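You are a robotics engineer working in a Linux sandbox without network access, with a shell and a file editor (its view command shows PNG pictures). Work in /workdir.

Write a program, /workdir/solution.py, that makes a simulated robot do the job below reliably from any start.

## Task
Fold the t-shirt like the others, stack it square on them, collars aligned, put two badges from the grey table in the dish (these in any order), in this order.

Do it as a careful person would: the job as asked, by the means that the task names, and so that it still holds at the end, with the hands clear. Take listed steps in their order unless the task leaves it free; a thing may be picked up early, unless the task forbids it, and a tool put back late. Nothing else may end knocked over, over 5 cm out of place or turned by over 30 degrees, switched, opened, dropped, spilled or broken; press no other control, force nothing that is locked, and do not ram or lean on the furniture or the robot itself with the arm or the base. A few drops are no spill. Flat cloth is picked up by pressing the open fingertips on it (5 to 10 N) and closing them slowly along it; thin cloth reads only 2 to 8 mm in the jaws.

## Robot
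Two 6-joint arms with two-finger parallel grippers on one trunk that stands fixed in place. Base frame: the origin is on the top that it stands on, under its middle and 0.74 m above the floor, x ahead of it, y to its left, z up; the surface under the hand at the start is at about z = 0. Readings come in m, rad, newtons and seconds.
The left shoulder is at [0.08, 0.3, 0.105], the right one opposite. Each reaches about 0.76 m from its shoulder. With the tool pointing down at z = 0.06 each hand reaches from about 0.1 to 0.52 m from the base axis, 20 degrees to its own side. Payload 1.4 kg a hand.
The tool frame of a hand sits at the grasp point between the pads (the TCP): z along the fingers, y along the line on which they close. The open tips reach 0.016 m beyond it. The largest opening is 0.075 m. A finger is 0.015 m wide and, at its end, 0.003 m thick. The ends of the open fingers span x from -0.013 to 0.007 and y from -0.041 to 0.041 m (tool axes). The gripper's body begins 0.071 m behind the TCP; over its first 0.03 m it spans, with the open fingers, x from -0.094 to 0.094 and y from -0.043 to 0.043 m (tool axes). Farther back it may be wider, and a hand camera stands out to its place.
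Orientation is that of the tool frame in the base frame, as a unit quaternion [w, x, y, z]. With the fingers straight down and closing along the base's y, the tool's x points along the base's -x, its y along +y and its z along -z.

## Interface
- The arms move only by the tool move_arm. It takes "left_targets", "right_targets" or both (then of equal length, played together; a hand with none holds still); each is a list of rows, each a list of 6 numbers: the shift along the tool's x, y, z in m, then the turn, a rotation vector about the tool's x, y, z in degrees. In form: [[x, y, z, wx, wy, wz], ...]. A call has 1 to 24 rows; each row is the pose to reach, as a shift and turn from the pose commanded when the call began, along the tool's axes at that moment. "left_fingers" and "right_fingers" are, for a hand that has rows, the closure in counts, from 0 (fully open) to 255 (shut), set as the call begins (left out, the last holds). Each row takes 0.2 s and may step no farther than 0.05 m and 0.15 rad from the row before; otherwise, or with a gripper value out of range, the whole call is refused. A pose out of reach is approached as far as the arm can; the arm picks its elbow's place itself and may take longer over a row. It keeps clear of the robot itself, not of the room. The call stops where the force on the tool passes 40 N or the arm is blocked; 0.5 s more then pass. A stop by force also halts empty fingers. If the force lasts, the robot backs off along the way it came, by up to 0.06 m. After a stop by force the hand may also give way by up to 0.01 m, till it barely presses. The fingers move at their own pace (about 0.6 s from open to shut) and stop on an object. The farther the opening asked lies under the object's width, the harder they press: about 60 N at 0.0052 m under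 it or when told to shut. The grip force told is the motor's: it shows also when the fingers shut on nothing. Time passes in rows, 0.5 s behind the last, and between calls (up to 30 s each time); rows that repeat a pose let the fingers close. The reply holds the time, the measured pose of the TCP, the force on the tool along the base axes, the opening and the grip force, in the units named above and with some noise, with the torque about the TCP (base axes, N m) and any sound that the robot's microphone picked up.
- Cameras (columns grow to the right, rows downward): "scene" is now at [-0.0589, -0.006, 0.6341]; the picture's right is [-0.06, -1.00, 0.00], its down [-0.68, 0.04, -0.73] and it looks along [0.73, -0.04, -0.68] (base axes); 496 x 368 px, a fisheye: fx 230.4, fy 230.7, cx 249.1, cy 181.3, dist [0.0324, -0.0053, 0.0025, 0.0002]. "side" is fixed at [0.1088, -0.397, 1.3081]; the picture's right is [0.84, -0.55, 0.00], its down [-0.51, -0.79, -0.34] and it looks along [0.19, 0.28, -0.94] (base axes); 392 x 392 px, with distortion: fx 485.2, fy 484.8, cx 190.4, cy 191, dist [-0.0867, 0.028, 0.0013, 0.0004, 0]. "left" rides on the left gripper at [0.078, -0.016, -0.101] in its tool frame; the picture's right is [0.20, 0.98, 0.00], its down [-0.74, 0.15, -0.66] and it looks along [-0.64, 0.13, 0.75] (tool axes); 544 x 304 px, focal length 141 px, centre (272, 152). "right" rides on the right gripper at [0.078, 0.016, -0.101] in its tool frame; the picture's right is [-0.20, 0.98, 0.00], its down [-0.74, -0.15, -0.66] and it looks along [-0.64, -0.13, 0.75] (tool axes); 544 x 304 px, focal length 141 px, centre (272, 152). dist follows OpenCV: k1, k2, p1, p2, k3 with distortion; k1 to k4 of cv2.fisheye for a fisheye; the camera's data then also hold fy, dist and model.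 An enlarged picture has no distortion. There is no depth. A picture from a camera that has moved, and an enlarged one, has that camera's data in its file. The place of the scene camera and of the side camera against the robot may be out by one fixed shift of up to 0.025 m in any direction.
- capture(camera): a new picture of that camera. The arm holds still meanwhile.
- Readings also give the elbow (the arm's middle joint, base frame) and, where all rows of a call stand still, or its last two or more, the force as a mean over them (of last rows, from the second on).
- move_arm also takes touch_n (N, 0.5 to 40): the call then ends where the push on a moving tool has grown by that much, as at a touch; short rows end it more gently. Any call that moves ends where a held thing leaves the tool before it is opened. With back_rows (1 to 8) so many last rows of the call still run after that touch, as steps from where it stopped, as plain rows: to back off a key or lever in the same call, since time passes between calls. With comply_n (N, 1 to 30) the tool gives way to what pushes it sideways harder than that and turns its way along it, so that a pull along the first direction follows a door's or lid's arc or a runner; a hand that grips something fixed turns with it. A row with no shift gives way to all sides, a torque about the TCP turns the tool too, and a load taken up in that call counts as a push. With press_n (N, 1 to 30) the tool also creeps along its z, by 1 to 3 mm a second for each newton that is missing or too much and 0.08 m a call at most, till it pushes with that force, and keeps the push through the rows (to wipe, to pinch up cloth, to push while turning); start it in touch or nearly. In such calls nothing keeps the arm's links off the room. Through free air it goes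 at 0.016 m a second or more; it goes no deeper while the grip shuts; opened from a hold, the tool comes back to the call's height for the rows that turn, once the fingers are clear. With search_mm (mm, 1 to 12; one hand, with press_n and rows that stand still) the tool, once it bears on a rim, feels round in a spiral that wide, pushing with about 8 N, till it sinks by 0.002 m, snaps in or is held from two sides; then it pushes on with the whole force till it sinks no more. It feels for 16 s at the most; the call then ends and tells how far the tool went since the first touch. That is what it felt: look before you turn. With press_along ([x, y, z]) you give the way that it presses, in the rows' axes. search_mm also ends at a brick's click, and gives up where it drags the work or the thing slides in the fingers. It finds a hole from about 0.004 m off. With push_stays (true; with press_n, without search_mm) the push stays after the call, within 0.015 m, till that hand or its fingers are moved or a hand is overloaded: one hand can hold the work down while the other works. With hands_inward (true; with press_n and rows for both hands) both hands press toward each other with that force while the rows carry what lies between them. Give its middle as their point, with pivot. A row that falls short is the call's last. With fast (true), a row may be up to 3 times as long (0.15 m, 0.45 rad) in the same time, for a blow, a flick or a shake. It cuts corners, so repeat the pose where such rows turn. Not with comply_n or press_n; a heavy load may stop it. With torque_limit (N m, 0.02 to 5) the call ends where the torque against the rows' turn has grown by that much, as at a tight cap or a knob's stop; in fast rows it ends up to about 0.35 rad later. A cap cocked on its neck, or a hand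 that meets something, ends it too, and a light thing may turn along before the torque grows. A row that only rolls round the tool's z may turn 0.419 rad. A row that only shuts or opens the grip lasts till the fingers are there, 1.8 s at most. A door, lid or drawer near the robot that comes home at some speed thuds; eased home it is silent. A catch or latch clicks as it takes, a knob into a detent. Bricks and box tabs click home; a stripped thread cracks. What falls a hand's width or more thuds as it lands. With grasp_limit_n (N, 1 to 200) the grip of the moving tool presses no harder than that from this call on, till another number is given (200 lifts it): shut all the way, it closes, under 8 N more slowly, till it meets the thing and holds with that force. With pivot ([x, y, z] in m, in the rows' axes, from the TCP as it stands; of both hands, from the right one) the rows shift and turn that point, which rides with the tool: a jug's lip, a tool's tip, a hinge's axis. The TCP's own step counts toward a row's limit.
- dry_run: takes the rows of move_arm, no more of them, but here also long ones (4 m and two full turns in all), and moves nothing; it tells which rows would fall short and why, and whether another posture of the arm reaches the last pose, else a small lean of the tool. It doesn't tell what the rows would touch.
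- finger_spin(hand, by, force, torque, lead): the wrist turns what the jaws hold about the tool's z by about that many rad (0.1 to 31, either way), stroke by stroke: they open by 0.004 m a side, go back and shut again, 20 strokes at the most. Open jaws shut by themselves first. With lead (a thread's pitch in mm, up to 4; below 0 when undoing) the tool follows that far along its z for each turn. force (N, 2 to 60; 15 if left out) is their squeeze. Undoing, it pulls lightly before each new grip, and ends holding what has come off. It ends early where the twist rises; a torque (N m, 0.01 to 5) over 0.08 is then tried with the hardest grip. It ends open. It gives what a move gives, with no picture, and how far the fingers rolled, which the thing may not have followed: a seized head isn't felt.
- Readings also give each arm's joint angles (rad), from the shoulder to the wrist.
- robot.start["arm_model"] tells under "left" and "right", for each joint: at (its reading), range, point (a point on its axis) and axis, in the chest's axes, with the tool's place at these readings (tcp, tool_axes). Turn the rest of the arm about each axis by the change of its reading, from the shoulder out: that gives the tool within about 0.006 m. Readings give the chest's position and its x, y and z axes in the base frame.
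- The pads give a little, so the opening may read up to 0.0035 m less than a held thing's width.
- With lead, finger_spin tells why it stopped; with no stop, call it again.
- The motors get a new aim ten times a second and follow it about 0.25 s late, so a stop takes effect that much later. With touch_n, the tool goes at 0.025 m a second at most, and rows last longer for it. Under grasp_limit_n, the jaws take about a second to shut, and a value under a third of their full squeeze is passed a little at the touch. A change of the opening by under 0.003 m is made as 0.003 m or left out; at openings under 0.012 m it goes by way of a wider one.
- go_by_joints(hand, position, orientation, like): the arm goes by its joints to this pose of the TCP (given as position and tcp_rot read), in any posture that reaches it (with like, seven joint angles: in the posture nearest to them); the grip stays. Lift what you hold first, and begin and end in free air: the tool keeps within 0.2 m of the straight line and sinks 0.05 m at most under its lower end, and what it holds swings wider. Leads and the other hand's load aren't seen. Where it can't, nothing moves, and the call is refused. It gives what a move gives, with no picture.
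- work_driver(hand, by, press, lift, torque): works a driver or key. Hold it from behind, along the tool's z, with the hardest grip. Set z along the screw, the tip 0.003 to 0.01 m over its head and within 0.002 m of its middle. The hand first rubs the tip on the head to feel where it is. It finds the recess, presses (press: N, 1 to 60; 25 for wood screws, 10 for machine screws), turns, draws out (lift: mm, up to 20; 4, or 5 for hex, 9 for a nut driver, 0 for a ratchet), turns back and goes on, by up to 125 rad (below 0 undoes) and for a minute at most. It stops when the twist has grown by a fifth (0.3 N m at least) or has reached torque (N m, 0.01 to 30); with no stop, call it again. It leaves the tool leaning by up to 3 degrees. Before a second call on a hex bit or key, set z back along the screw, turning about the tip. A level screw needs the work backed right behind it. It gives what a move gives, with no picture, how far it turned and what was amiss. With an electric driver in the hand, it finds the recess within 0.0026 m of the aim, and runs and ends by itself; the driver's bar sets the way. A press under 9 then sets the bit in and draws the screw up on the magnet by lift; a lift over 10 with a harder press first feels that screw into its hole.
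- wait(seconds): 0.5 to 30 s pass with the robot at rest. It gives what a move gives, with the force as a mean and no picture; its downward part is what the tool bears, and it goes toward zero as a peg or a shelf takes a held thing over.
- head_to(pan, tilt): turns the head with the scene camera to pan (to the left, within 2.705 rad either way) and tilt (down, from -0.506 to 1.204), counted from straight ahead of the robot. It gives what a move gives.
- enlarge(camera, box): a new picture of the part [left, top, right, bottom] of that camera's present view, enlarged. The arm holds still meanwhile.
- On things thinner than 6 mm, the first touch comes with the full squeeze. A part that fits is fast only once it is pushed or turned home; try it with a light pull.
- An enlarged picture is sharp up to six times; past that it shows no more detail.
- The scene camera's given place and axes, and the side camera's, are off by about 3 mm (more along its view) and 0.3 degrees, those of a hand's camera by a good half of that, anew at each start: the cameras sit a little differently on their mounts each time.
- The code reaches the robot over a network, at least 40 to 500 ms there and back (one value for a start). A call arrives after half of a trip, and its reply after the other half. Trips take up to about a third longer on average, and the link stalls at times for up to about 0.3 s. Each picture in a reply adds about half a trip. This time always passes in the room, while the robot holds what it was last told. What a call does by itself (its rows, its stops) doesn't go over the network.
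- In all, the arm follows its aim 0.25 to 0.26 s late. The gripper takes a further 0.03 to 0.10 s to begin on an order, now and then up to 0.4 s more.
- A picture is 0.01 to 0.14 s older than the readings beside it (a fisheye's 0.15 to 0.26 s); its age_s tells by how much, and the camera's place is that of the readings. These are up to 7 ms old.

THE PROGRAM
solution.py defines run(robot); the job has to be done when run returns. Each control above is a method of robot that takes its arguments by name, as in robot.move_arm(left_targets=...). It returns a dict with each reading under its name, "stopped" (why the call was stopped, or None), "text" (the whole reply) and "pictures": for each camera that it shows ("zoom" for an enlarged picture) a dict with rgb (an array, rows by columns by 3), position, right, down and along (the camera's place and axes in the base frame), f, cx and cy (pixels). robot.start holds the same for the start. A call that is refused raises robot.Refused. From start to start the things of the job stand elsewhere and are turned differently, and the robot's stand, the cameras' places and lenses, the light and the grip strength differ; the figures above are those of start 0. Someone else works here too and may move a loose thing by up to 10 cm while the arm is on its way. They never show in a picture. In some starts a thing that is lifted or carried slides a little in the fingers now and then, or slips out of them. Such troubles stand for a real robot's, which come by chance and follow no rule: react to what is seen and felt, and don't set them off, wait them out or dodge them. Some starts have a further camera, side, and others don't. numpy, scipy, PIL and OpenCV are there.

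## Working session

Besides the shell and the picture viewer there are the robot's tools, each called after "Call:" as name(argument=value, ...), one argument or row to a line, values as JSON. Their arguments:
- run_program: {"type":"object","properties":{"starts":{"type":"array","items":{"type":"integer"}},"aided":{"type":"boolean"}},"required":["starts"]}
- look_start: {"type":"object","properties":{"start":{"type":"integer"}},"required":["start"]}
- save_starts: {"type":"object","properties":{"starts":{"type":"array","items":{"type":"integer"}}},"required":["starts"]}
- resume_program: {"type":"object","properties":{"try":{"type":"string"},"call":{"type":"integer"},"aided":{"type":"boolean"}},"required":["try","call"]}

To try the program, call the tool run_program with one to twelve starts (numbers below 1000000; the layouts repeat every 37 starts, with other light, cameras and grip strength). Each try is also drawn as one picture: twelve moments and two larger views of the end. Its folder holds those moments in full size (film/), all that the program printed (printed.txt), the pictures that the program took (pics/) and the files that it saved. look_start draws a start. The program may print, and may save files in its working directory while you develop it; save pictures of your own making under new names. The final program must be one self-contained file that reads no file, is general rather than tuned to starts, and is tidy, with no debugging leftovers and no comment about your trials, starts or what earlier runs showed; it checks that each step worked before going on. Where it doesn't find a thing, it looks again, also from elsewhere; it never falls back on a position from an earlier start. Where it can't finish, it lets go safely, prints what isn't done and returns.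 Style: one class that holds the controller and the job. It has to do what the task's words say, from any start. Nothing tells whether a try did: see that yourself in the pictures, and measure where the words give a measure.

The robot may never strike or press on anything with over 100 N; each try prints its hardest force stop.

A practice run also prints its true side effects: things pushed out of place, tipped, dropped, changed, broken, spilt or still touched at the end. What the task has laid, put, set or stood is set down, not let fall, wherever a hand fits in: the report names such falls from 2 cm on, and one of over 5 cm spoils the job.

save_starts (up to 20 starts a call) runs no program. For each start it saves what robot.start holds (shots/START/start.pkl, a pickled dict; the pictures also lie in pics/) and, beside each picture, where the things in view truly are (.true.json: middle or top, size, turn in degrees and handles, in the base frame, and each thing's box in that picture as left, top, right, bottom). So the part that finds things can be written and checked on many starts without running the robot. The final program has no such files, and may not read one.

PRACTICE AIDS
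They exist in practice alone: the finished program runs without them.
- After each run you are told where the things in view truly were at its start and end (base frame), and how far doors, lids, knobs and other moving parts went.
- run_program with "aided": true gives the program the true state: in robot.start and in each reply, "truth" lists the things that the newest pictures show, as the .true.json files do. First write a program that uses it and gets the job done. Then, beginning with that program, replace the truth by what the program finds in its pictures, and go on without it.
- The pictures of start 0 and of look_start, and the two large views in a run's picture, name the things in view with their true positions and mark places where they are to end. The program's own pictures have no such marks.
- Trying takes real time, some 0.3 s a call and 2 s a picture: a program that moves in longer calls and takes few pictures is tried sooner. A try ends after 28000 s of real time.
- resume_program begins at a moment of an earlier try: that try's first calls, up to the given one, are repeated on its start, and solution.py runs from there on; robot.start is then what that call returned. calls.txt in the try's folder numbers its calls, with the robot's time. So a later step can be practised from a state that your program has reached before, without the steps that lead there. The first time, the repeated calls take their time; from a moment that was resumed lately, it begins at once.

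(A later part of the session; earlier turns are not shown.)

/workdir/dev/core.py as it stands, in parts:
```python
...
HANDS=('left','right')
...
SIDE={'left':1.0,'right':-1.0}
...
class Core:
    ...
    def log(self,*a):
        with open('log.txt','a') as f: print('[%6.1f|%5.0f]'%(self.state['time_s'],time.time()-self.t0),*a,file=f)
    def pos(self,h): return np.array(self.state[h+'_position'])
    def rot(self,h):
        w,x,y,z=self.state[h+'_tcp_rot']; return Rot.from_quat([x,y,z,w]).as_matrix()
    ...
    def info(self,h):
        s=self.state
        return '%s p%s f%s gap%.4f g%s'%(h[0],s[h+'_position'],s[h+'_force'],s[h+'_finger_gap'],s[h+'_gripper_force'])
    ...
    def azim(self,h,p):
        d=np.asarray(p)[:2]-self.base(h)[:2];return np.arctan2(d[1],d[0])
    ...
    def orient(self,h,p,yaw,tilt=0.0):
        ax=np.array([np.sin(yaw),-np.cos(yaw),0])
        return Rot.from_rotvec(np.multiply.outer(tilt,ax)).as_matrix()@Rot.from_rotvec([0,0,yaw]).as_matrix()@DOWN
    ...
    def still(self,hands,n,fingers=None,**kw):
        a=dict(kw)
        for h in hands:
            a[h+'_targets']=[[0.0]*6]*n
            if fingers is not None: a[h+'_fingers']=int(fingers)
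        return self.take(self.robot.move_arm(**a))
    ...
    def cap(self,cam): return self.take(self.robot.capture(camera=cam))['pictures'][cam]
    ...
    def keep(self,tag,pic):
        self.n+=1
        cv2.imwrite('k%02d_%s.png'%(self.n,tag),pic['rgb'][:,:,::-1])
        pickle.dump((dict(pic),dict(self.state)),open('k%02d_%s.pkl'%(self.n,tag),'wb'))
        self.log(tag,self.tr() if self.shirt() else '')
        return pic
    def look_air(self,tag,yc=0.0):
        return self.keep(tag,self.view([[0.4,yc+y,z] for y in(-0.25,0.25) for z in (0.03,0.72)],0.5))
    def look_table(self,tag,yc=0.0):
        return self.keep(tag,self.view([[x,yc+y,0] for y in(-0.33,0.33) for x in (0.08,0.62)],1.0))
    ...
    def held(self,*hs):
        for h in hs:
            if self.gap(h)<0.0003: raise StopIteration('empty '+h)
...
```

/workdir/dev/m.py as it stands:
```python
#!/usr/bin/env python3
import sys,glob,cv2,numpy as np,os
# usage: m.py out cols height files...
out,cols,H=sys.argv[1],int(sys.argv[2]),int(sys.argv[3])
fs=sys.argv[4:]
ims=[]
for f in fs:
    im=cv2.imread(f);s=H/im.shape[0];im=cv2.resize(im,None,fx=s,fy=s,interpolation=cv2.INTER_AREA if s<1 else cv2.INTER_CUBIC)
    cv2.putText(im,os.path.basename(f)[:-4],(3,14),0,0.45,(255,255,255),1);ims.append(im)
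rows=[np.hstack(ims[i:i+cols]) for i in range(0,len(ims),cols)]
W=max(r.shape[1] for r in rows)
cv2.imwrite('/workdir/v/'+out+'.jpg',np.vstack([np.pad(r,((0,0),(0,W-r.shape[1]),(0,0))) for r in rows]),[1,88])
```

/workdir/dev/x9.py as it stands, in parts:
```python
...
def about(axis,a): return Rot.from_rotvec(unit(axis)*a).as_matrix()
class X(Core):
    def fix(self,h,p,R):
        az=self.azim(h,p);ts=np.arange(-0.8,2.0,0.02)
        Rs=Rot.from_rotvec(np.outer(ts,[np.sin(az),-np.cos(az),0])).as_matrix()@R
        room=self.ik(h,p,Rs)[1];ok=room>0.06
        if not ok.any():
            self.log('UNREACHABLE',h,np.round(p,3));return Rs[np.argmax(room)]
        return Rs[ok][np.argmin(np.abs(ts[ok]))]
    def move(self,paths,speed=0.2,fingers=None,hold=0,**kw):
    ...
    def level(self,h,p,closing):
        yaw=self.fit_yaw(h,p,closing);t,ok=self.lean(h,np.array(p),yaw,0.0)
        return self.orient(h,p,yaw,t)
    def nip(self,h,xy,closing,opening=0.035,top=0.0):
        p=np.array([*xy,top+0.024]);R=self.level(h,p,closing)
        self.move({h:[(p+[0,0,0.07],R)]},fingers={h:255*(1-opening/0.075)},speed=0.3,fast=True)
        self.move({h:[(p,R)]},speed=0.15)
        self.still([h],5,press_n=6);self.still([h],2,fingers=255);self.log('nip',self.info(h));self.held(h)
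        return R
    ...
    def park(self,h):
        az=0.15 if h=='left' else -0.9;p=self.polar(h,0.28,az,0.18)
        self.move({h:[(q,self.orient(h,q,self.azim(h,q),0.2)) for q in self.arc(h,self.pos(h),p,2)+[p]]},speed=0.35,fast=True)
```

View /workdir/v/a.jpg

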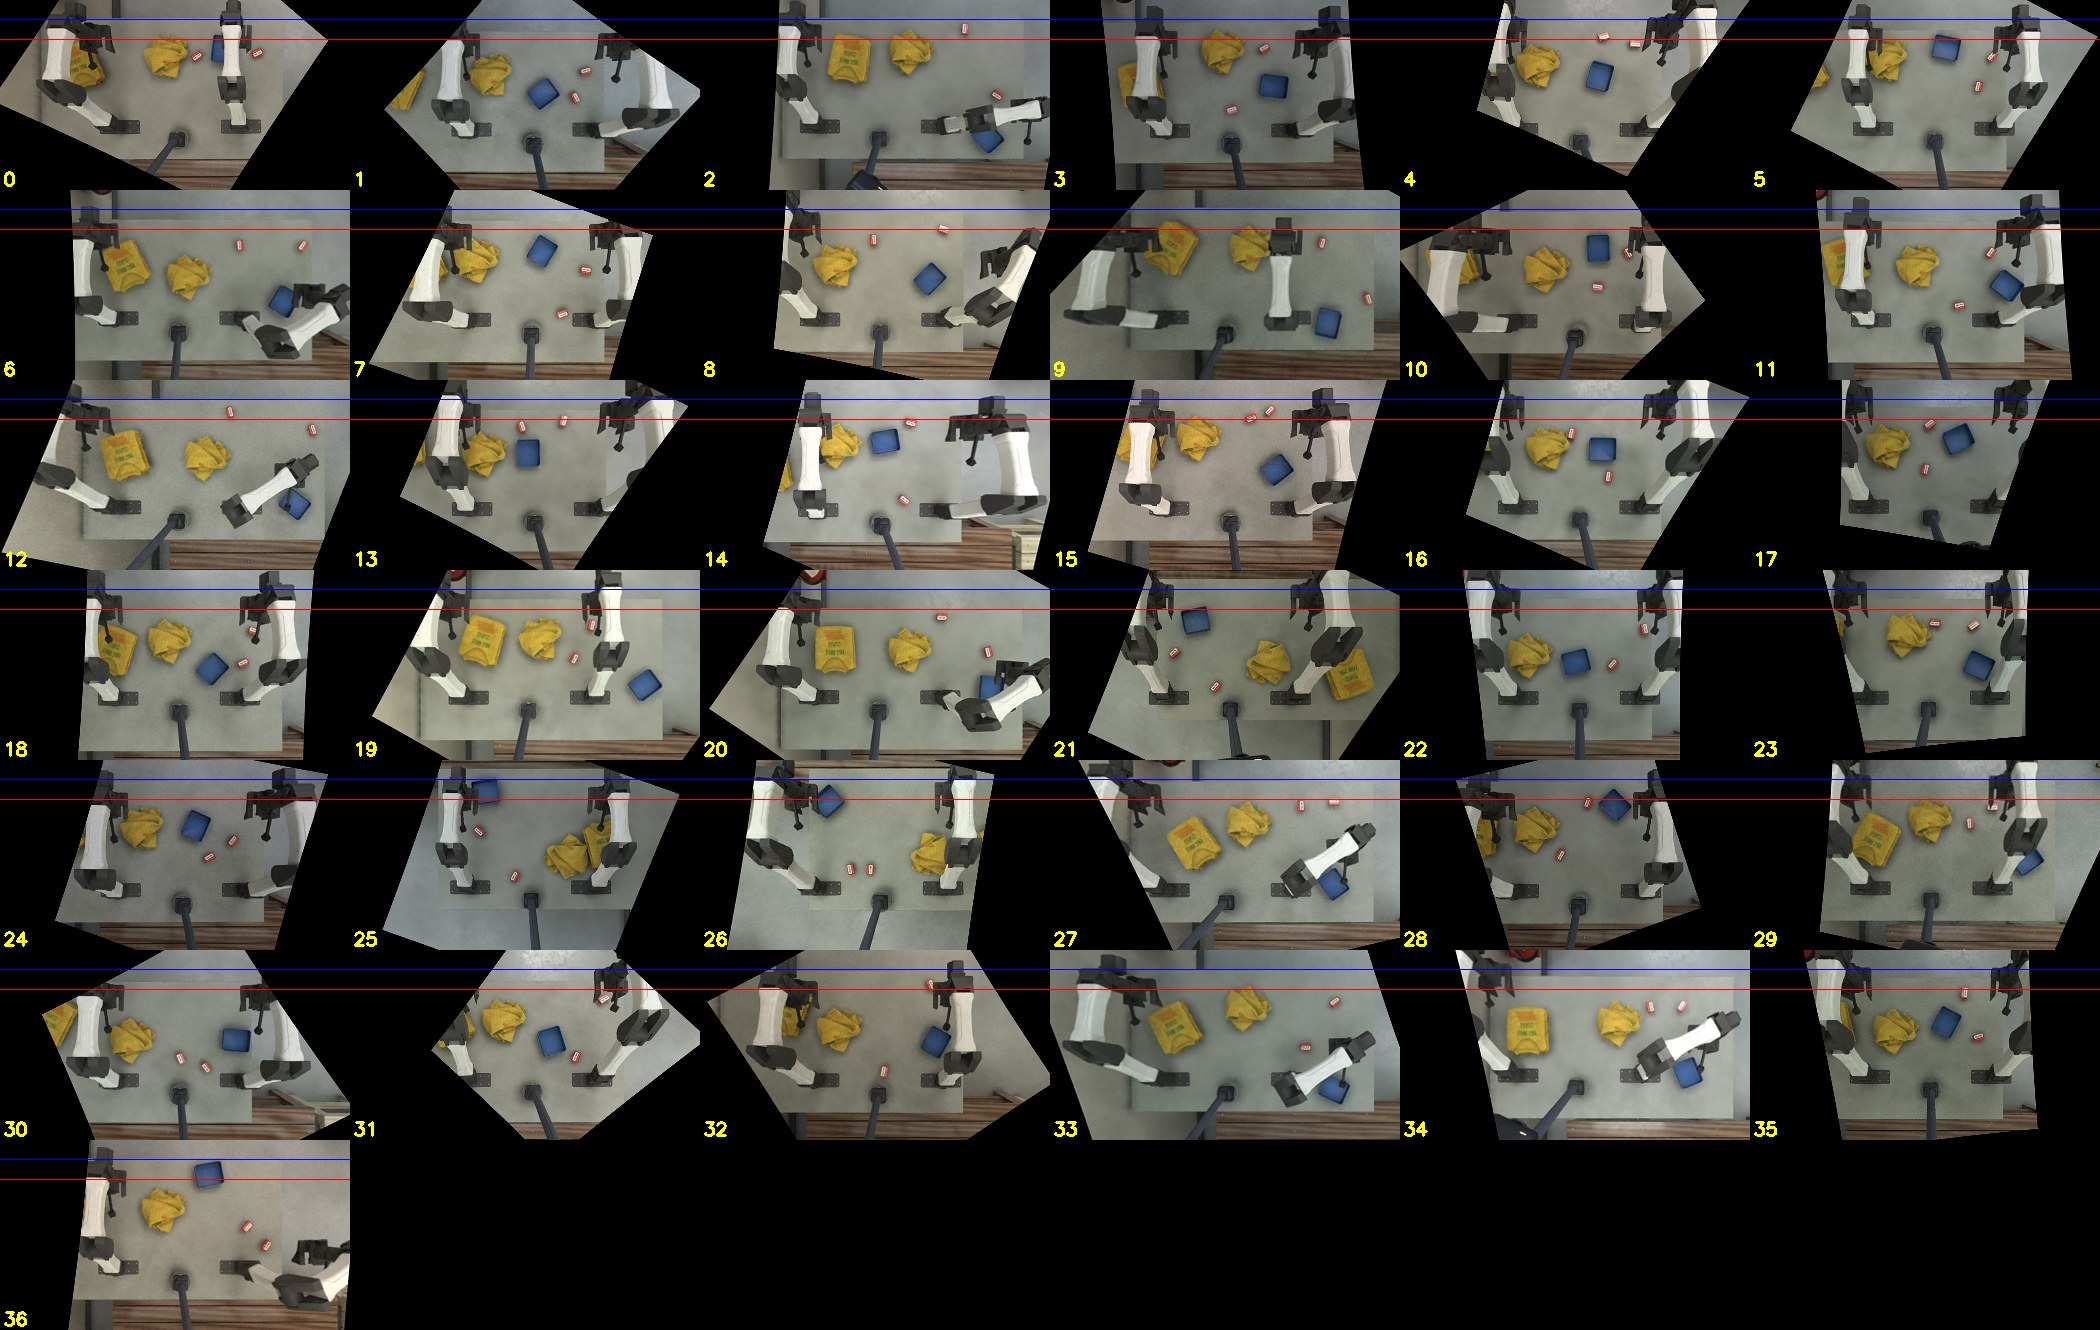

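```bash
cd /workdir; grep -n enlarge runs/015_start34/calls.txt | tail -6; cat > dev/e11.py <<'EOF'
def dry(c,poses):
    a={}
    for h,ps in poses.items():
        p0,R0=c.pos(h),c.rot(h)
        a[h+'_targets']=[[float(v) for v in np.r_[R0.T@(np.array(p)-p0),np.degrees(Rot.from_matrix(R0.T@R).as_rotvec())]] for p,R in ps]
    r=c.robot.dry_run(**a);t=r['text']
    import re
    if 'fall short' not in t: return 'ok'
    return ('O' if 'other arm' in t else 'B' if 'body' in t else 'R')+'%.0f'%(1000*max(float(x) for x in re.findall(r'short by ([\d.]+) m',t)))
def two(c,x,yc,W,z,tilt,dyaw=0):
    out={}
    for h in HANDS:
        p=np.array([x,yc+SIDE[h]*W/2,z]);az=c.azim(h,p)
        out[h]=(p,c.fix(h,p,about([np.sin(az),-np.cos(az),0],tilt)@c.orient(h,p,az+dyaw*SIDE[h],0)))
    return out
def job(c):
    yc=-0.074
    c.move({h:[v] for h,v in two(c,0.34,-0.05,0.3,0.12,0.3).items()},speed=0.3,fast=True)
    for y0 in (0,-0.07,-0.13):
        for x in (0.52,0.4,0.28,0.22,0.16,0.11):
            c.log(y0,x,[dry(c,{h:[v] for h,v in two(c,x,y0,0.145,0.035,t,d).items()}) for d in (0,0.6) for t in (0,0.3,0.6,0.9)])
    P=two(c,0.487,yc,0.145,0.024,0.3)
    c.move({h:[(p+[0,0,0.07],R),(p,R)] for h,(p,R) in P.items()},fingers={h:130 for h in HANDS})
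    c.still(HANDS,5,press_n=6);c.still(HANDS,1,fingers=255);c.log(c.info('left'),c.info('right'));c.held(*HANDS)
    W=0.15
    def leg(pts,**kw):
        ps=[two(c,x,yc,W,z,t) for x,z,t in pts];c.move({h:[p[h] for p in ps] for h in HANDS},speed=0.15,**kw)
    leg([(0.45,0.10,0.4),(0.44,0.22,0.6)]);c.look_table('up',yc);c.keep('side',c.cap('side'))
    leg([(0.35,0.15,0.6),(0.245,0.045,0.7)])
    c.still(HANDS,1,fingers=170)
    c.move({h:[(c.pos(h)-0.04*c.rot(h)[:,2],c.rot(h)),(c.pos(h)+[0,0.03*SIDE[h],0.1],c.rot(h))] for h in HANDS})
    c.park('left');c.park('right');c.look_table('half',yc)
def run(robot):
    c=X(robot)
    try: job(c)
    except StopIteration as e: c.log('gave up',e)
EOF
cat dev/core.py dev/x9.py dev/e11.py > solution.py
```

```text
61:61 109.6 s enlarge
70:70 123.2 s enlarge
79:79 134.9 s enlarge
88:88 151.5 s enlarge
97:97 163.4 s enlarge
106:106 181.3 s enlarge
```

Call:
resume_program(
  try="runs/015_start34",
  call=88,
  aided=true,
)

```text
start 34: the program ran to its end; ended at 174 s after 158 calls; force stops 0; side effects: class shirt is still touched; picture: runs/016_start34/film.png
truly, at the start (base frame, m): yellow t-shirt middle [0.311, -0.186, 0.022], its own corners (two of the hem, then the upper outer ends) [[0.364, -0.17, 0.003], [0.306, -0.191, 0.002], [0.287, -0.12, 0.001], [0.338, -0.306, 0.002]], the middle of its top edge [0.26, -0.214, 0.002], 22% lying open; badge middle [0.397, -0.503, 0.008], turned 148.0 degrees; badge dish top [0.072, -0.529, 0.004], turned 22.0 degrees; badge middle [0.393, -0.348, 0.008], turned 13.0 degrees; dish middle [0.072, -0.529, 0.015], turned 22.0 degrees; folded yellow t-shirt middle [0.264, 0.234, 0.052], turned 90.0 degrees; folded yellow t-shirt middle [0.256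, 0.229, 0.031], turned 91.0 degrees; folded yellow t-shirt middle [0.264, 0.237, 0.01], turned 89.0 degrees; fire extinguisher middle [0.801, 0.359, 0.07], turned 0.0 degrees
truly, at the end (base frame, m): yellow t-shirt middle [0.292, -0.076, 0.017], its own corners (two of the hem, then the upper outer ends) [[0.288, -0.049, 0.012], [0.265, -0.122, 0.019], [0.292, -0.099, 0.005], [0.286, -0.036, 0.018]], the middle of its top edge [0.27, -0.095, 0.046], 26% lying open; badge middle [0.397, -0.503, 0.008], turned 148.0 degrees; badge dish top [0.072, -0.529, 0.004], turned 22.0 degrees; badge middle [0.393, -0.348, 0.008], turned 13.0 degrees; folded yellow t-shirt middle [0.264, 0.234, 0.052], turned 90.0 degrees; folded yellow t-shirt middle [0.256, 0.229, 0.031], turned 91.0 degrees; folded yellow t-shirt middle [0.264, 0.237, 0.01], turned 89.0 degrees; dish middle [0.072, -0.529, 0.015], turned 22.0 degrees
```

```bash
cd /workdir; cut -c1-200 runs/016_start34/log.txt; dev/m.py a 4 496 runs/016_start34/k*.png; tail -3 runs/016_start34/calls.txt
```

```text
[ 153.3|    3] 0 0.52 ['ok', 'ok', 'ok', 'ok', 'ok', 'ok', 'ok', 'ok']
[ 153.3|    5] 0 0.4 ['O31', 'ok', 'ok', 'ok', 'O6', 'ok', 'ok', 'ok']
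[ 153.3|    6] 0 0.28 ['O59', 'O15', 'ok', 'ok', 'O37', 'ok', 'ok', 'ok']
[ 153.3|    8] 0 0.22 ['O74', 'O23', 'ok', 'ok', 'O57', 'ok', 'ok', 'ok']
[ 153.3|    9] 0 0.16 ['O100', 'O42', 'ok', 'B45', 'O85', 'ok', 'ok', 'ok']
[ 153.3|   11] 0 0.11 ['O128', 'O59', 'ok', 'B63', 'O115', 'O18', 'ok', 'B33']
[ 153.3|   13] -0.07 0.52 ['ok', 'ok', 'ok', 'ok', 'ok', 'ok', 'ok', 'ok']
[ 153.3|   14] -0.07 0.4 ['O31', 'ok', 'ok', 'ok', 'ok', 'ok', 'ok', 'ok']
[ 153.3|   15] -0.07 0.28 ['O45', 'ok', 'ok', 'ok', 'O21', 'ok', 'ok', 'ok']
[ 153.3|   17] -0.07 0.22 ['O61', 'ok', 'ok', 'B17', 'O38', 'ok', 'ok', 'B10']
[ 153.3|   19] -0.07 0.16 ['O79', 'O27', 'B62', 'B74', 'O57', 'ok', 'ok', 'B27']
[ 153.3|   21] -0.07 0.11 ['O106', 'B79', 'B109', 'B127', 'O94', 'O8', 'B67', 'B108']
[ 153.3|   22] -0.13 0.52 ['ok', 'ok', 'ok', 'ok', 'ok', 'ok', 'ok', 'ok']
[ 153.3|   24] -0.13 0.4 ['O12', 'ok', 'ok', 'ok', 'ok', 'ok', 'ok', 'ok']
[ 153.3|   25] -0.13 0.28 ['O40', 'ok', 'ok', 'ok', 'ok', 'ok', 'ok', 'ok']
[ 153.3|   27] -0.13 0.22 ['O54', 'B10', 'B33', 'B37', 'O19', 'ok', 'ok', 'B19']
[ 153.3|   29] -0.13 0.16 ['O77', 'B63', 'B84', 'B91', 'O45', 'ok', 'B53', 'B63']
[ 153.3|   32] -0.13 0.11 ['O116', 'B103', 'B117', 'B118', 'O96', 'B76', 'B104', 'B104']
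[ 164.9|   59] l p[0.49, -0.0122, 0.022] f[-6.5, 3.3, 4.2] gap0.0028 g59.2 r p[0.4953, -0.14, 0.016] f[-2.0, 0.6, 6.6] gap0.0028 g56.7
[ 167.3|   76] up own [[0.292, -0.049, 0.011], [0.274, -0.127, 0.02], [0.39, -0.064, 0.127], [0.392, -0.07, 0.168]] neck [0.459, -0.094, 0.18] open 0.32
[ 167.3|   77] side own [[0.292, -0.049, 0.011], [0.274, -0.127, 0.02], [0.39, -0.064, 0.126], [0.392, -0.07, 0.167]] neck [0.459, -0.094, 0.18] open 0.32
[ 171.6|  107] SHORT left 0.073 ["right hand out of reach, approached as far as the arm can: row 1 (row 1: the arm would meet the robot's body; short by 0.019 m and 0.0 rad)", 'stops so far: 1']
[ 171.6|  107] SHORT right 0.089 ["right hand out of reach, approached as far as the arm can: row 1 (row 1: the arm would meet the robot's body; short by 0.019 m and 0.0 rad)", 'stops so far: 1']
[ 174.1|  123] SHORT right 0.368 ["right hand out of reach, approached as far as the arm can: row 1 (row 1: the arm would meet the robot's body; short by 0.046 m and 0.227 rad)", 'stops so far: 1']
[ 174.1|  125] half own [[0.288, -0.049, 0.012], [0.265, -0.122, 0.019], [0.292, -0.099, 0.005], [0.286, -0.036, 0.018]] neck [0.27, -0.095, 0.046] open 0.26
244 173.4 s move_arm
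245 174.1 s move_arm
246 174.2 s enlarge
```

View /workdir/v/a.jpg

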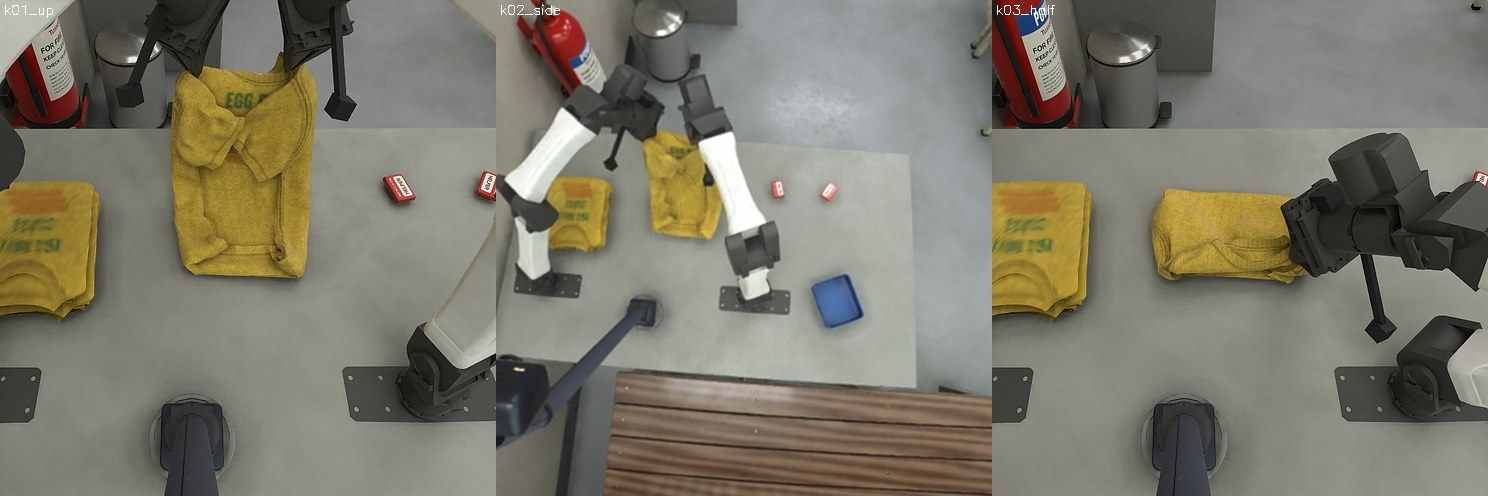

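```bash
cd /workdir; cat > dev/e12.py <<'EOF'
def job(c):
    yc=-0.07
    p=np.array([0.33,-0.25,0.16]);c.move({'right':[(c.pos('right')+[0.04,0.02,0.04],c.rot('right')),(p,c.orient('right',p,0.2,0.2))]});c.park('right')
    c.look_table('s',0.05)
    h='left'
    R=c.nip(h,(0.352,yc),0,0.045,top=0.006)
    c.keep('L',c.cap(h))
    c.move({h:[(c.pos(h)+[-0.03,0,0.1],R),([0.30,yc,0.27],R)]},speed=0.15,hold=2)
    c.look_air('hang',0.0);c.keep('side',c.cap('side'))
    y=0.234
    R=c.level(h,[0.3,y,0.09],0)
    c.move({h:[([0.30,0.1,0.30],R),([0.27,y,0.30],R)]},speed=0.15)
    c.keep('side',c.cap('side'))
    c.move({h:[([0.24,y,0.22],R),([0.33,y,0.115],R),([0.375,y,0.09],R)]},speed=0.1)
    c.still([h],1,fingers=150);c.move({h:[(c.pos(h)+[0.01,0,0.1],R)]})
    p=np.array([0.3,-0.02,0.2]);c.move({h:[(p,c.orient(h,p,-0.9,0.3))]})
    c.look_table('put',0.15);c.keep('side',c.cap('side'))
def run(robot):
    c=X(robot)
    try: job(c)
    except StopIteration as e: c.log('gave up',e)
EOF
cat dev/core.py dev/x9.py dev/e12.py > solution.py
```

```text
(no output)
```

Call:
resume_program(
  try="runs/016_start34",
  call=246,
  aided=true,
)

```text
start 34: the program ran to its end; ended at 202 s after 23 calls; force stops 0; side effects: none; picture: runs/017_start34/film.png
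truly, at the start (base frame, m): yellow t-shirt middle [0.311, -0.186, 0.022], its own corners (two of the hem, then the upper outer ends) [[0.364, -0.17, 0.003], [0.306, -0.191, 0.002], [0.287, -0.12, 0.001], [0.338, -0.306, 0.002]], the middle of its top edge [0.26, -0.214, 0.002], 22% lying open; badge middle [0.397, -0.503, 0.008], turned 148.0 degrees; badge dish top [0.072, -0.529, 0.004], turned 22.0 degrees; badge middle [0.393, -0.348, 0.008], turned 13.0 degrees; dish middle [0.072, -0.529, 0.015], turned 22.0 degrees; folded yellow t-shirt middle [0.264, 0.234, 0.052], turned 90.0 degrees; folded yellow t-shirt middle [0.256, 0.229, 0.031], turned 91.0 degrees; folded yellow t-shirt middle [0.264, 0.237, 0.01], turned 89.0 degrees; fire extinguisher middle [0.801, 0.359, 0.07], turned 0.0 degrees
truly, at the end (base frame, m): yellow t-shirt middle [0.305, 0.232, 0.081], its own corners (two of the hem, then the upper outer ends) [[0.272, 0.242, 0.067], [0.248, 0.179, 0.064], [0.279, 0.207, 0.089], [0.237, 0.337, 0.01]], the middle of its top edge [0.229, 0.228, 0.12], 25% lying open; badge middle [0.397, -0.503, 0.008], turned 148.0 degrees; badge dish top [0.072, -0.529, 0.004], turned 22.0 degrees; badge middle [0.393, -0.348, 0.008], turned 13.0 degrees; dish middle [0.072, -0.529, 0.015], turned 22.0 degrees; folded yellow t-shirt middle [0.264, 0.234, 0.052], turned 90.0 degrees; folded yellow t-shirt middle [0.256, 0.229, 0.031], turned 91.0 degrees; folded yellow t-shirt middle [0.264, 0.237, 0.01], turned 89.0 degrees
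```

```bash
cd /workdir; cut -c1-200 runs/017_start34/log.txt; dev/m.py a 4 450 runs/017_start34/k*.png; tail -3 runs/017_start34/calls.txt
```

```text
[ 178.2|   17] s own [[0.288, -0.049, 0.012], [0.265, -0.123, 0.02], [0.292, -0.099, 0.005], [0.286, -0.036, 0.018]] neck [0.189, -0.093, 0.002] open 0.31
[ 185.1|   44] nip l p[0.35, -0.0678, 0.024] f[-4.2, 6.1, 2.4] gap0.0056 g39.9
[ 185.1|   45] L own [[0.299, -0.048, 0.012], [0.276, -0.121, 0.02], [0.304, -0.096, 0.005], [0.297, -0.034, 0.016]] neck [0.201, -0.092, 0.002] open 0.28
[ 189.3|   75] hang own [[0.274, -0.072, 0.102], [0.318, -0.149, 0.096], [0.294, -0.11, 0.156], [0.294, -0.044, 0.112]] neck [0.243, -0.131, 0.119] open 0.16
[ 189.3|   76] side own [[0.274, -0.072, 0.102], [0.319, -0.149, 0.097], [0.295, -0.11, 0.156], [0.295, -0.044, 0.112]] neck [0.244, -0.132, 0.119] open 0.16
[ 192.3|   94] side own [[0.261, 0.234, 0.132], [0.274, 0.17, 0.116], [0.262, 0.201, 0.181], [0.271, 0.349, 0.099]] neck [0.201, 0.197, 0.144] open 0.16
[ 202.2|  142] put own [[0.272, 0.242, 0.067], [0.248, 0.179, 0.064], [0.279, 0.207, 0.089], [0.237, 0.337, 0.01]] neck [0.229, 0.228, 0.12] open 0.25
[ 202.2|  142] side own [[0.272, 0.242, 0.067], [0.248, 0.179, 0.064], [0.279, 0.207, 0.089], [0.237, 0.337, 0.01]] neck [0.229, 0.228, 0.12] open 0.25
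267 202.2 s head_to
268 202.3 s enlarge
269 202.4 s capture
```

View /workdir/v/a.jpg

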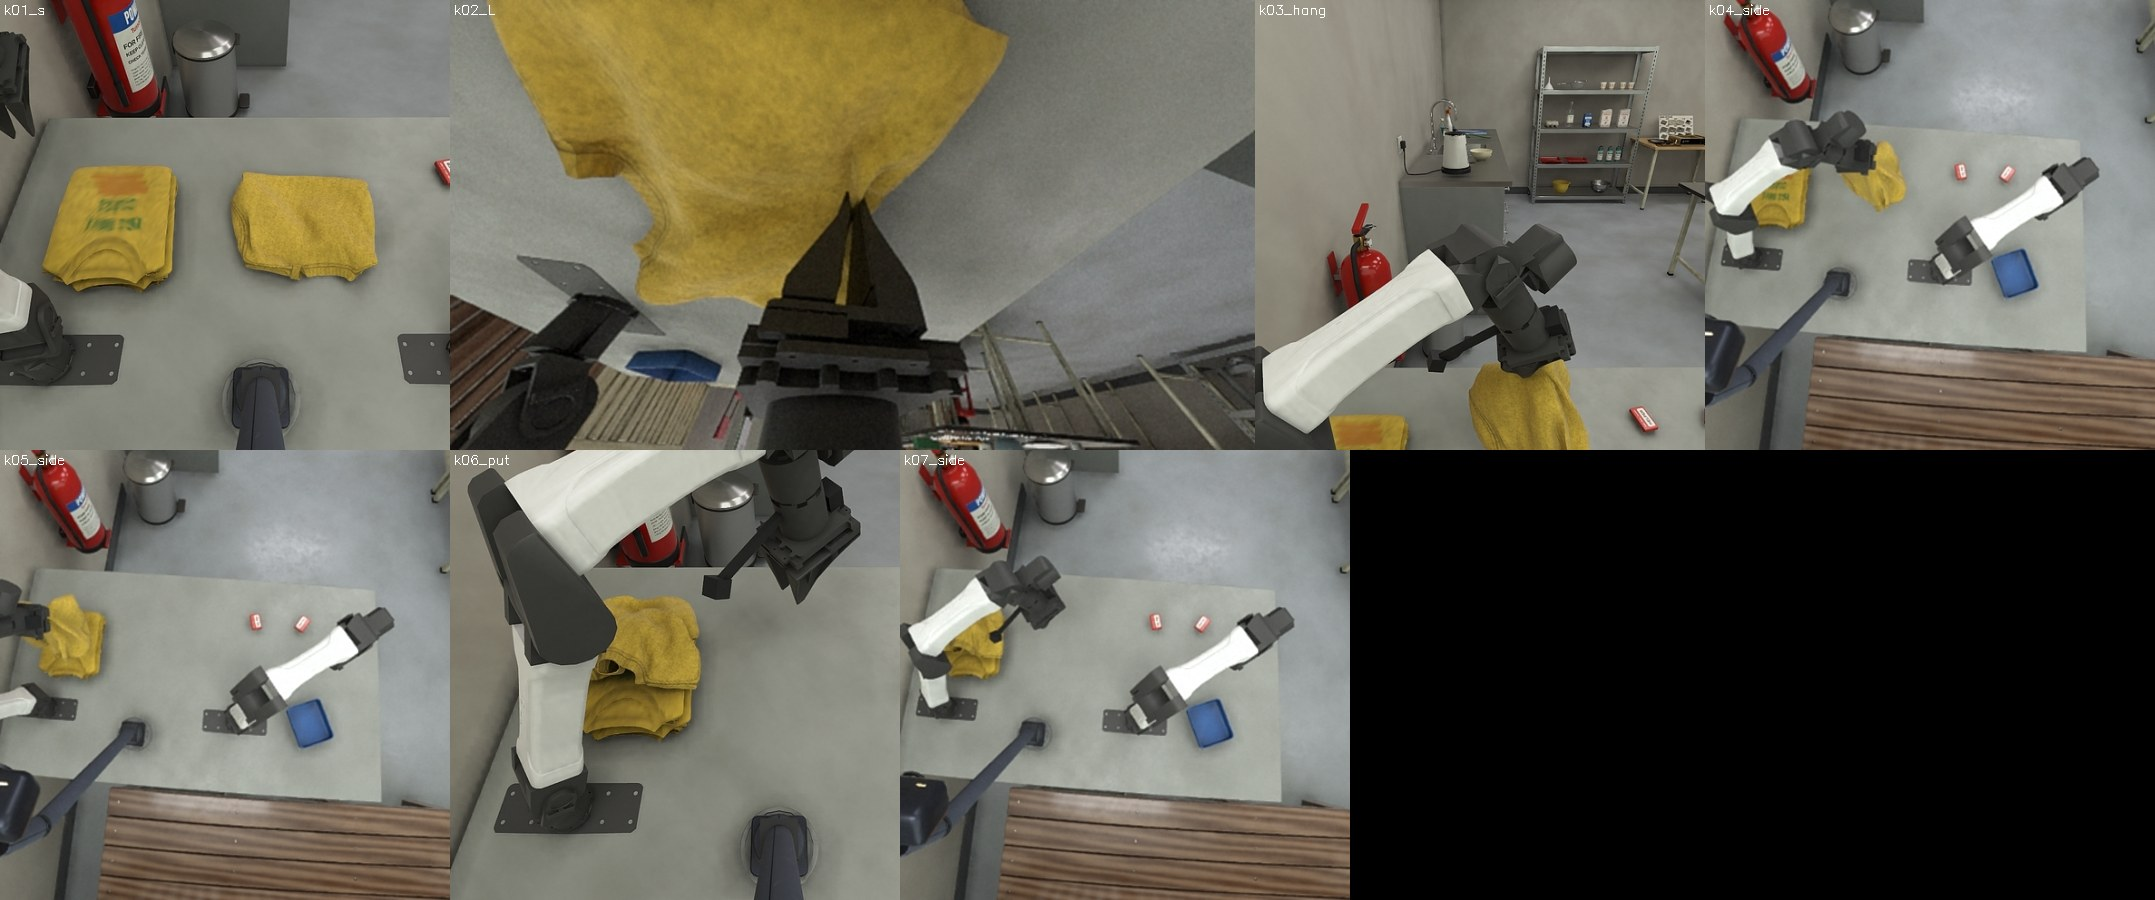

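```bash
cd /workdir; sed -n 247,254p runs/017_start34/calls.txt; cat > dev/e13.py <<'EOF'
def job(c):
    h='left'
    R=c.nip(h,(0.275,0.017),np.pi/2,0.05,top=0.004)
    c.keep('L',c.cap(h))
    x=0.272
    R2=c.level(h,[x,0.2,0.1],np.pi/2)
    c.move({h:[([x,0.06,0.09],R),([x,0.12,0.135],R2)]},speed=0.1)
    c.look_table('a',0.1)
    c.move({h:[([x,0.20,0.135],R2)]},speed=0.1)
    c.look_table('b',0.1)
    c.move({h:[([x,0.27,0.115],R2),([x,0.315,0.095],R2)]},speed=0.1)
    c.still([h],1,fingers=150);c.move({h:[(c.pos(h)+[0.0,0.01,0.08],R2)]})
    p=np.array([0.42,0.34,0.3]);c.move({h:[(p,c.orient(h,p,0.1,0.8))]})
    c.look_table('put',0.15)
    p=np.array([0.2,-0.05,0.2]);c.move({h:[(q,c.orient(h,q,c.azim(h,q),0.6)) for q in (np.array([0.42,0.1,0.25]),p)]},speed=0.3,fast=True)
    c.look_table('put',0.15);c.keep('side',c.cap('side'))
def run(robot):
    c=X(robot)
    try: job(c)
    except StopIteration as e: c.log('gave up',e)
EOF
cat dev/core.py dev/x9.py dev/e13.py > solution.py
```

```text
247 176.4 s move_arm
248 178.2 s move_arm
249 178.2 s capture
250 178.3 s enlarge
251 180.6 s move_arm
252 181.8 s move_arm
253 183.4 s move_arm
254 185.1 s move_arm
```

Call:
resume_program(
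  try="runs/017_start34",
  call=250,
  aided=true,
)

```text
start 34: the program ran to its end; ended at 202 s after 18 calls; force stops 0; side effects: none; picture: runs/018_start34/film.png
truly, at the start (base frame, m): yellow t-shirt middle [0.311, -0.186, 0.022], its own corners (two of the hem, then the upper outer ends) [[0.364, -0.17, 0.003], [0.306, -0.191, 0.002], [0.287, -0.12, 0.001], [0.338, -0.306, 0.002]], the middle of its top edge [0.26, -0.214, 0.002], 22% lying open; badge middle [0.397, -0.503, 0.008], turned 148.0 degrees; badge dish top [0.072, -0.529, 0.004], turned 22.0 degrees; badge middle [0.393, -0.348, 0.008], turned 13.0 degrees; dish middle [0.072, -0.529, 0.015], turned 22.0 degrees; folded yellow t-shirt middle [0.264, 0.234, 0.052], turned 90.0 degrees; folded yellow t-shirt middle [0.256, 0.229, 0.031], turned 91.0 degrees; folded yellow t-shirt middle [0.264, 0.237, 0.01], turned 89.0 degrees; fire extinguisher middle [0.801, 0.359, 0.07], turned 0.0 degrees
truly, at the end (base frame, m): yellow t-shirt middle [0.271, 0.168, 0.053], its own corners (two of the hem, then the upper outer ends) [[0.23, 0.148, 0.061], [0.261, 0.099, 0.022], [0.264, 0.124, 0.037], [0.234, 0.22, 0.063]], the middle of its top edge [0.182, 0.203, 0.064], 25% lying open; badge middle [0.397, -0.503, 0.008], turned 148.0 degrees; badge dish top [0.072, -0.529, 0.004], turned 22.0 degrees; badge middle [0.393, -0.348, 0.008], turned 13.0 degrees; dish middle [0.072, -0.529, 0.015], turned 22.0 degrees; folded yellow t-shirt middle [0.258, 0.245, 0.031], turned 96.0 degrees; folded yellow t-shirt middle [0.264, 0.265, 0.052], turned 97.0 degrees; folded yellow t-shirt middle [0.263, 0.249, 0.01], turned 92.0 degrees
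```

```bash
cd /workdir; cut -c1-200 runs/018_start34/log.txt; dev/m.py a 3 450 runs/018_start34/k*.png; tail -3 runs/018_start34/calls.txt
```

```text
[ 188.5|   46] nip l p[0.2741, 0.0143, 0.0275] f[0.6, -0.8, 3.9] gap0.0036 g18.0
[ 188.5|   47] L own [[0.284, -0.039, 0.014], [0.264, -0.118, 0.02], [0.29, -0.092, 0.005], [0.284, -0.025, 0.015]] neck [0.191, -0.079, 0.002] open 0.3
[ 190.8|   64] a own [[0.251, 0.051, 0.014], [0.255, -0.027, 0.021], [0.273, 0.003, 0.005], [0.26, 0.104, 0.015]] neck [0.2, 0.054, 0.036] open 0.25
[ 192.5|   78] b own [[0.236, 0.077, 0.028], [0.253, 0.018, 0.018], [0.26, 0.054, 0.005], [0.241, 0.133, 0.056]] neck [0.19, 0.128, 0.051] open 0.24
[ 198.8|  120] put own [[0.23, 0.148, 0.061], [0.261, 0.099, 0.022], [0.264, 0.124, 0.037], [0.234, 0.22, 0.063]] neck [0.182, 0.203, 0.064] open 0.25
[ 201.5|  126] put own [[0.23, 0.148, 0.061], [0.261, 0.099, 0.022], [0.264, 0.124, 0.037], [0.234, 0.22, 0.063]] neck [0.182, 0.203, 0.064] open 0.25
[ 201.5|  127] side own [[0.23, 0.148, 0.061], [0.261, 0.099, 0.022], [0.264, 0.124, 0.037], [0.234, 0.22, 0.063]] neck [0.182, 0.203, 0.064] open 0.25
266 201.5 s move_arm
267 201.5 s enlarge
268 201.6 s capture
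```

View /workdir/v/a.jpg

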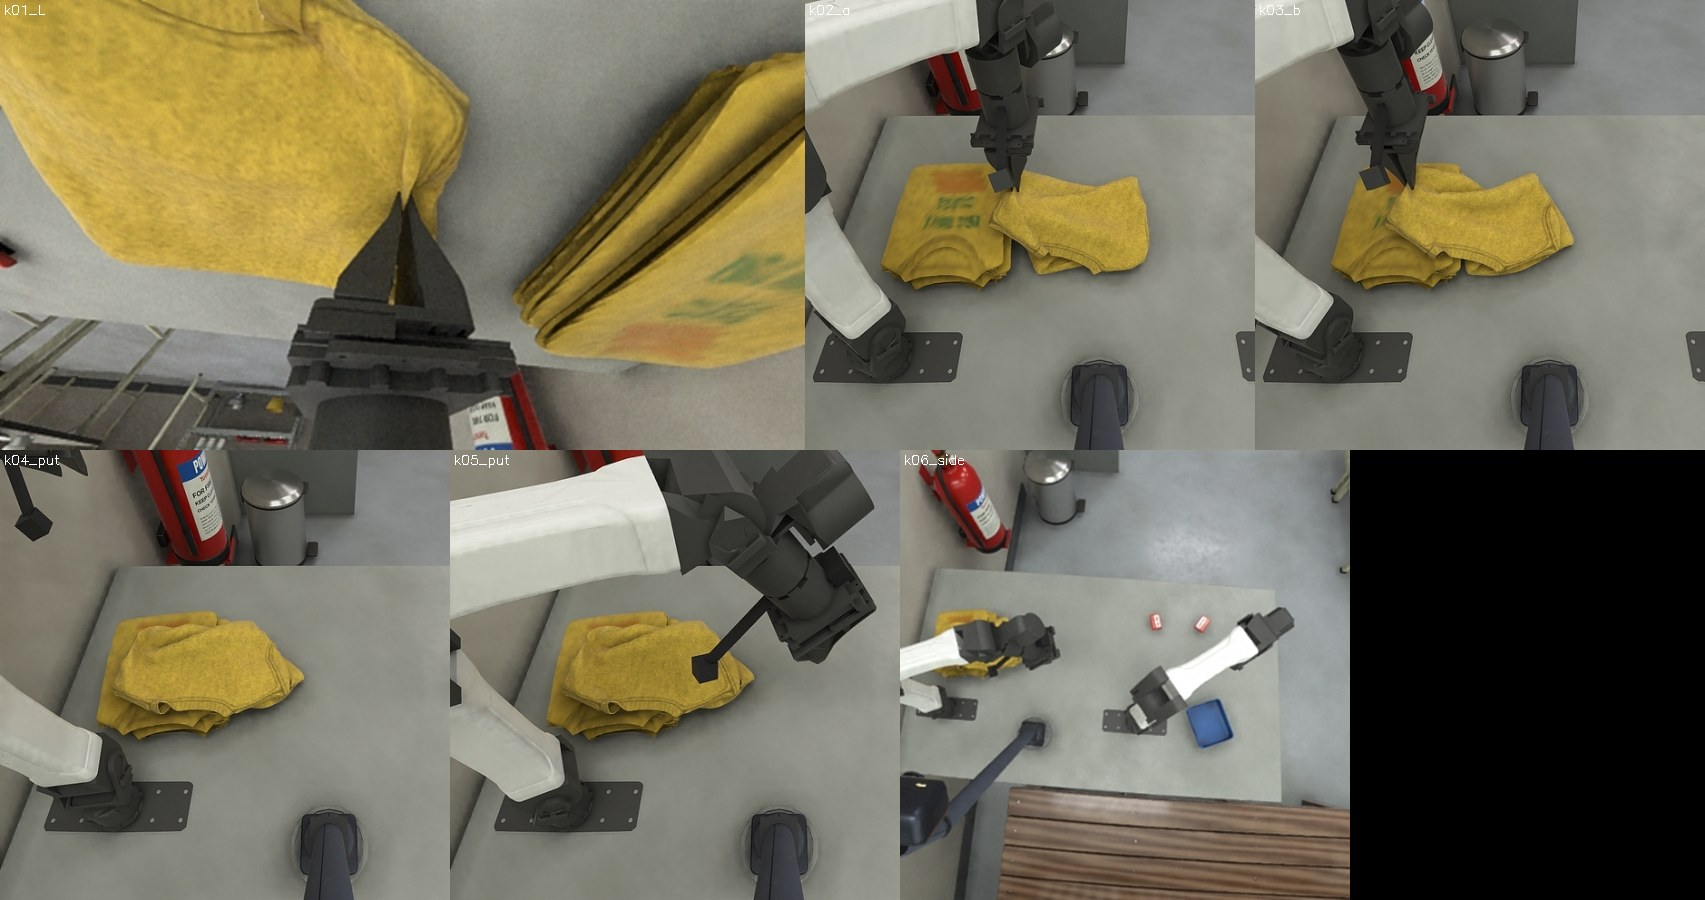

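```bash
cd /workdir; python3 - <<'EOF'
s=open('dev/e11.py').read()
open('dev/x11.py','w').write(s[:s.index('def job(c):')])
EOF
sed -n 233,241p runs/016_start34/calls.txt
cat > dev/e14.py <<'EOF'
def job(c):
    yc=-0.04;W=0.145
    def leg(pts,**kw):
        ps=[two(c,x,yc,W,z,t,d) for x,z,t,d in pts];c.move({h:[p[h] for p in ps] for h in HANDS},speed=0.15,**kw)
    leg([(0.42,0.15,0.4,0),(0.33,0.30,0.7,0),(0.30,0.39,0.9,0)],hold=5);c.look_air('hang',yc);c.keep('side',c.cap('side'))
    leg([(0.27,0.335,0.8,0),(0.36,0.27,0.7,0),(0.44,0.205,0.6,0)]);c.look_table('apex',yc)
    leg([(0.34,0.16,0.6,0.2),(0.24,0.07,0.6,0.5),(0.205,0.035,0.6,0.5)]);c.look_table('down',yc)
    c.still(HANDS,1,fingers=170)
    c.move({h:[(c.pos(h)+[-0.03,0.01*SIDE[h],0.005],c.rot(h)),(c.pos(h)+[-0.02,0.02*SIDE[h],0.1],c.rot(h))] for h in HANDS})
    leg([(0.3,0.17,0.4,0.0)])
    c.park('left');c.park('right');c.look_table('half',yc)
def run(robot):
    c=X(robot)
    try: job(c)
    except StopIteration as e: c.log('gave up',e)
EOF
cat dev/core.py dev/x9.py dev/x11.py dev/e14.py > solution.py
```

```text
233 159.9 s dry_run
234 161.8 s move_arm
235 163.4 s move_arm
236 164.9 s move_arm
237 167.3 s move_arm
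238 167.4 s capture
239 167.4 s enlarge
240 167.5 s capture
241 169.9 s move_arm
```

Call:
resume_program(
  try="runs/016_start34",
  call=236,
  aided=true,
)

```text
start 34: the program ran to its end; ended at 187 s after 17 calls; force stops 0; side effects: none; picture: runs/019_start34/film.png
truly, at the start (base frame, m): yellow t-shirt middle [0.311, -0.186, 0.022], its own corners (two of the hem, then the upper outer ends) [[0.364, -0.17, 0.003], [0.306, -0.191, 0.002], [0.287, -0.12, 0.001], [0.338, -0.306, 0.002]], the middle of its top edge [0.26, -0.214, 0.002], 22% lying open; badge middle [0.397, -0.503, 0.008], turned 148.0 degrees; badge dish top [0.072, -0.529, 0.004], turned 22.0 degrees; badge middle [0.393, -0.348, 0.008], turned 13.0 degrees; dish middle [0.072, -0.529, 0.015], turned 22.0 degrees; folded yellow t-shirt middle [0.264, 0.234, 0.052], turned 90.0 degrees; folded yellow t-shirt middle [0.256, 0.229, 0.031], turned 91.0 degrees; folded yellow t-shirt middle [0.264, 0.237, 0.01], turned 89.0 degrees; fire extinguisher middle [0.801, 0.359, 0.07], turned 0.0 degrees
truly, at the end (base frame, m): yellow t-shirt middle [0.26, -0.034, 0.018], its own corners (two of the hem, then the upper outer ends) [[0.224, 0.038, 0.005], [0.25, -0.147, 0.005], [0.359, -0.105, 0.012], [0.247, 0.003, 0.015]], the middle of its top edge [0.217, -0.049, 0.025], 26% lying open; badge middle [0.397, -0.503, 0.008], turned 148.0 degrees; badge dish top [0.072, -0.529, 0.004], turned 22.0 degrees; badge middle [0.393, -0.348, 0.008], turned 13.0 degrees; folded yellow t-shirt middle [0.264, 0.234, 0.052], turned 90.0 degrees; folded yellow t-shirt middle [0.256, 0.229, 0.031], turned 91.0 degrees; folded yellow t-shirt middle [0.264, 0.237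, 0.01], turned 89.0 degrees; dish middle [0.072, -0.529, 0.015], turned 22.0 degrees
```

```bash
cd /workdir; cut -c1-250 runs/019_start34/log.txt; dev/m.py a 3 496 runs/019_start34/k*.png; tail -3 runs/019_start34/calls.txt
```

```text
[ 171.1|   39] hang own [[0.255, 0.028, 0.005], [0.279, -0.151, 0.003], [0.329, -0.136, 0.202], [0.278, -0.016, 0.279]] neck [0.332, -0.061, 0.357] open 0.12
[ 171.1|   40] side own [[0.255, 0.028, 0.005], [0.279, -0.151, 0.003], [0.329, -0.136, 0.202], [0.278, -0.016, 0.279]] neck [0.332, -0.061, 0.357] open 0.12
[ 175.4|   64] apex own [[0.255, 0.035, 0.005], [0.279, -0.149, 0.006], [0.433, -0.141, 0.013], [0.394, -0.013, 0.112]] neck [0.456, -0.064, 0.171] open 0.3
[ 178.4|   80] down own [[0.225, 0.034, 0.003], [0.252, -0.149, 0.004], [0.361, -0.103, 0.013], [0.249, -0.001, 0.012]] neck [0.229, -0.055, 0.022] open 0.24
[ 186.5|  105] half own [[0.224, 0.038, 0.005], [0.25, -0.147, 0.005], [0.359, -0.105, 0.012], [0.247, 0.003, 0.015]] neck [0.217, -0.049, 0.025] open 0.26
251 184.3 s move_arm
252 186.5 s move_arm
253 186.5 s enlarge
```

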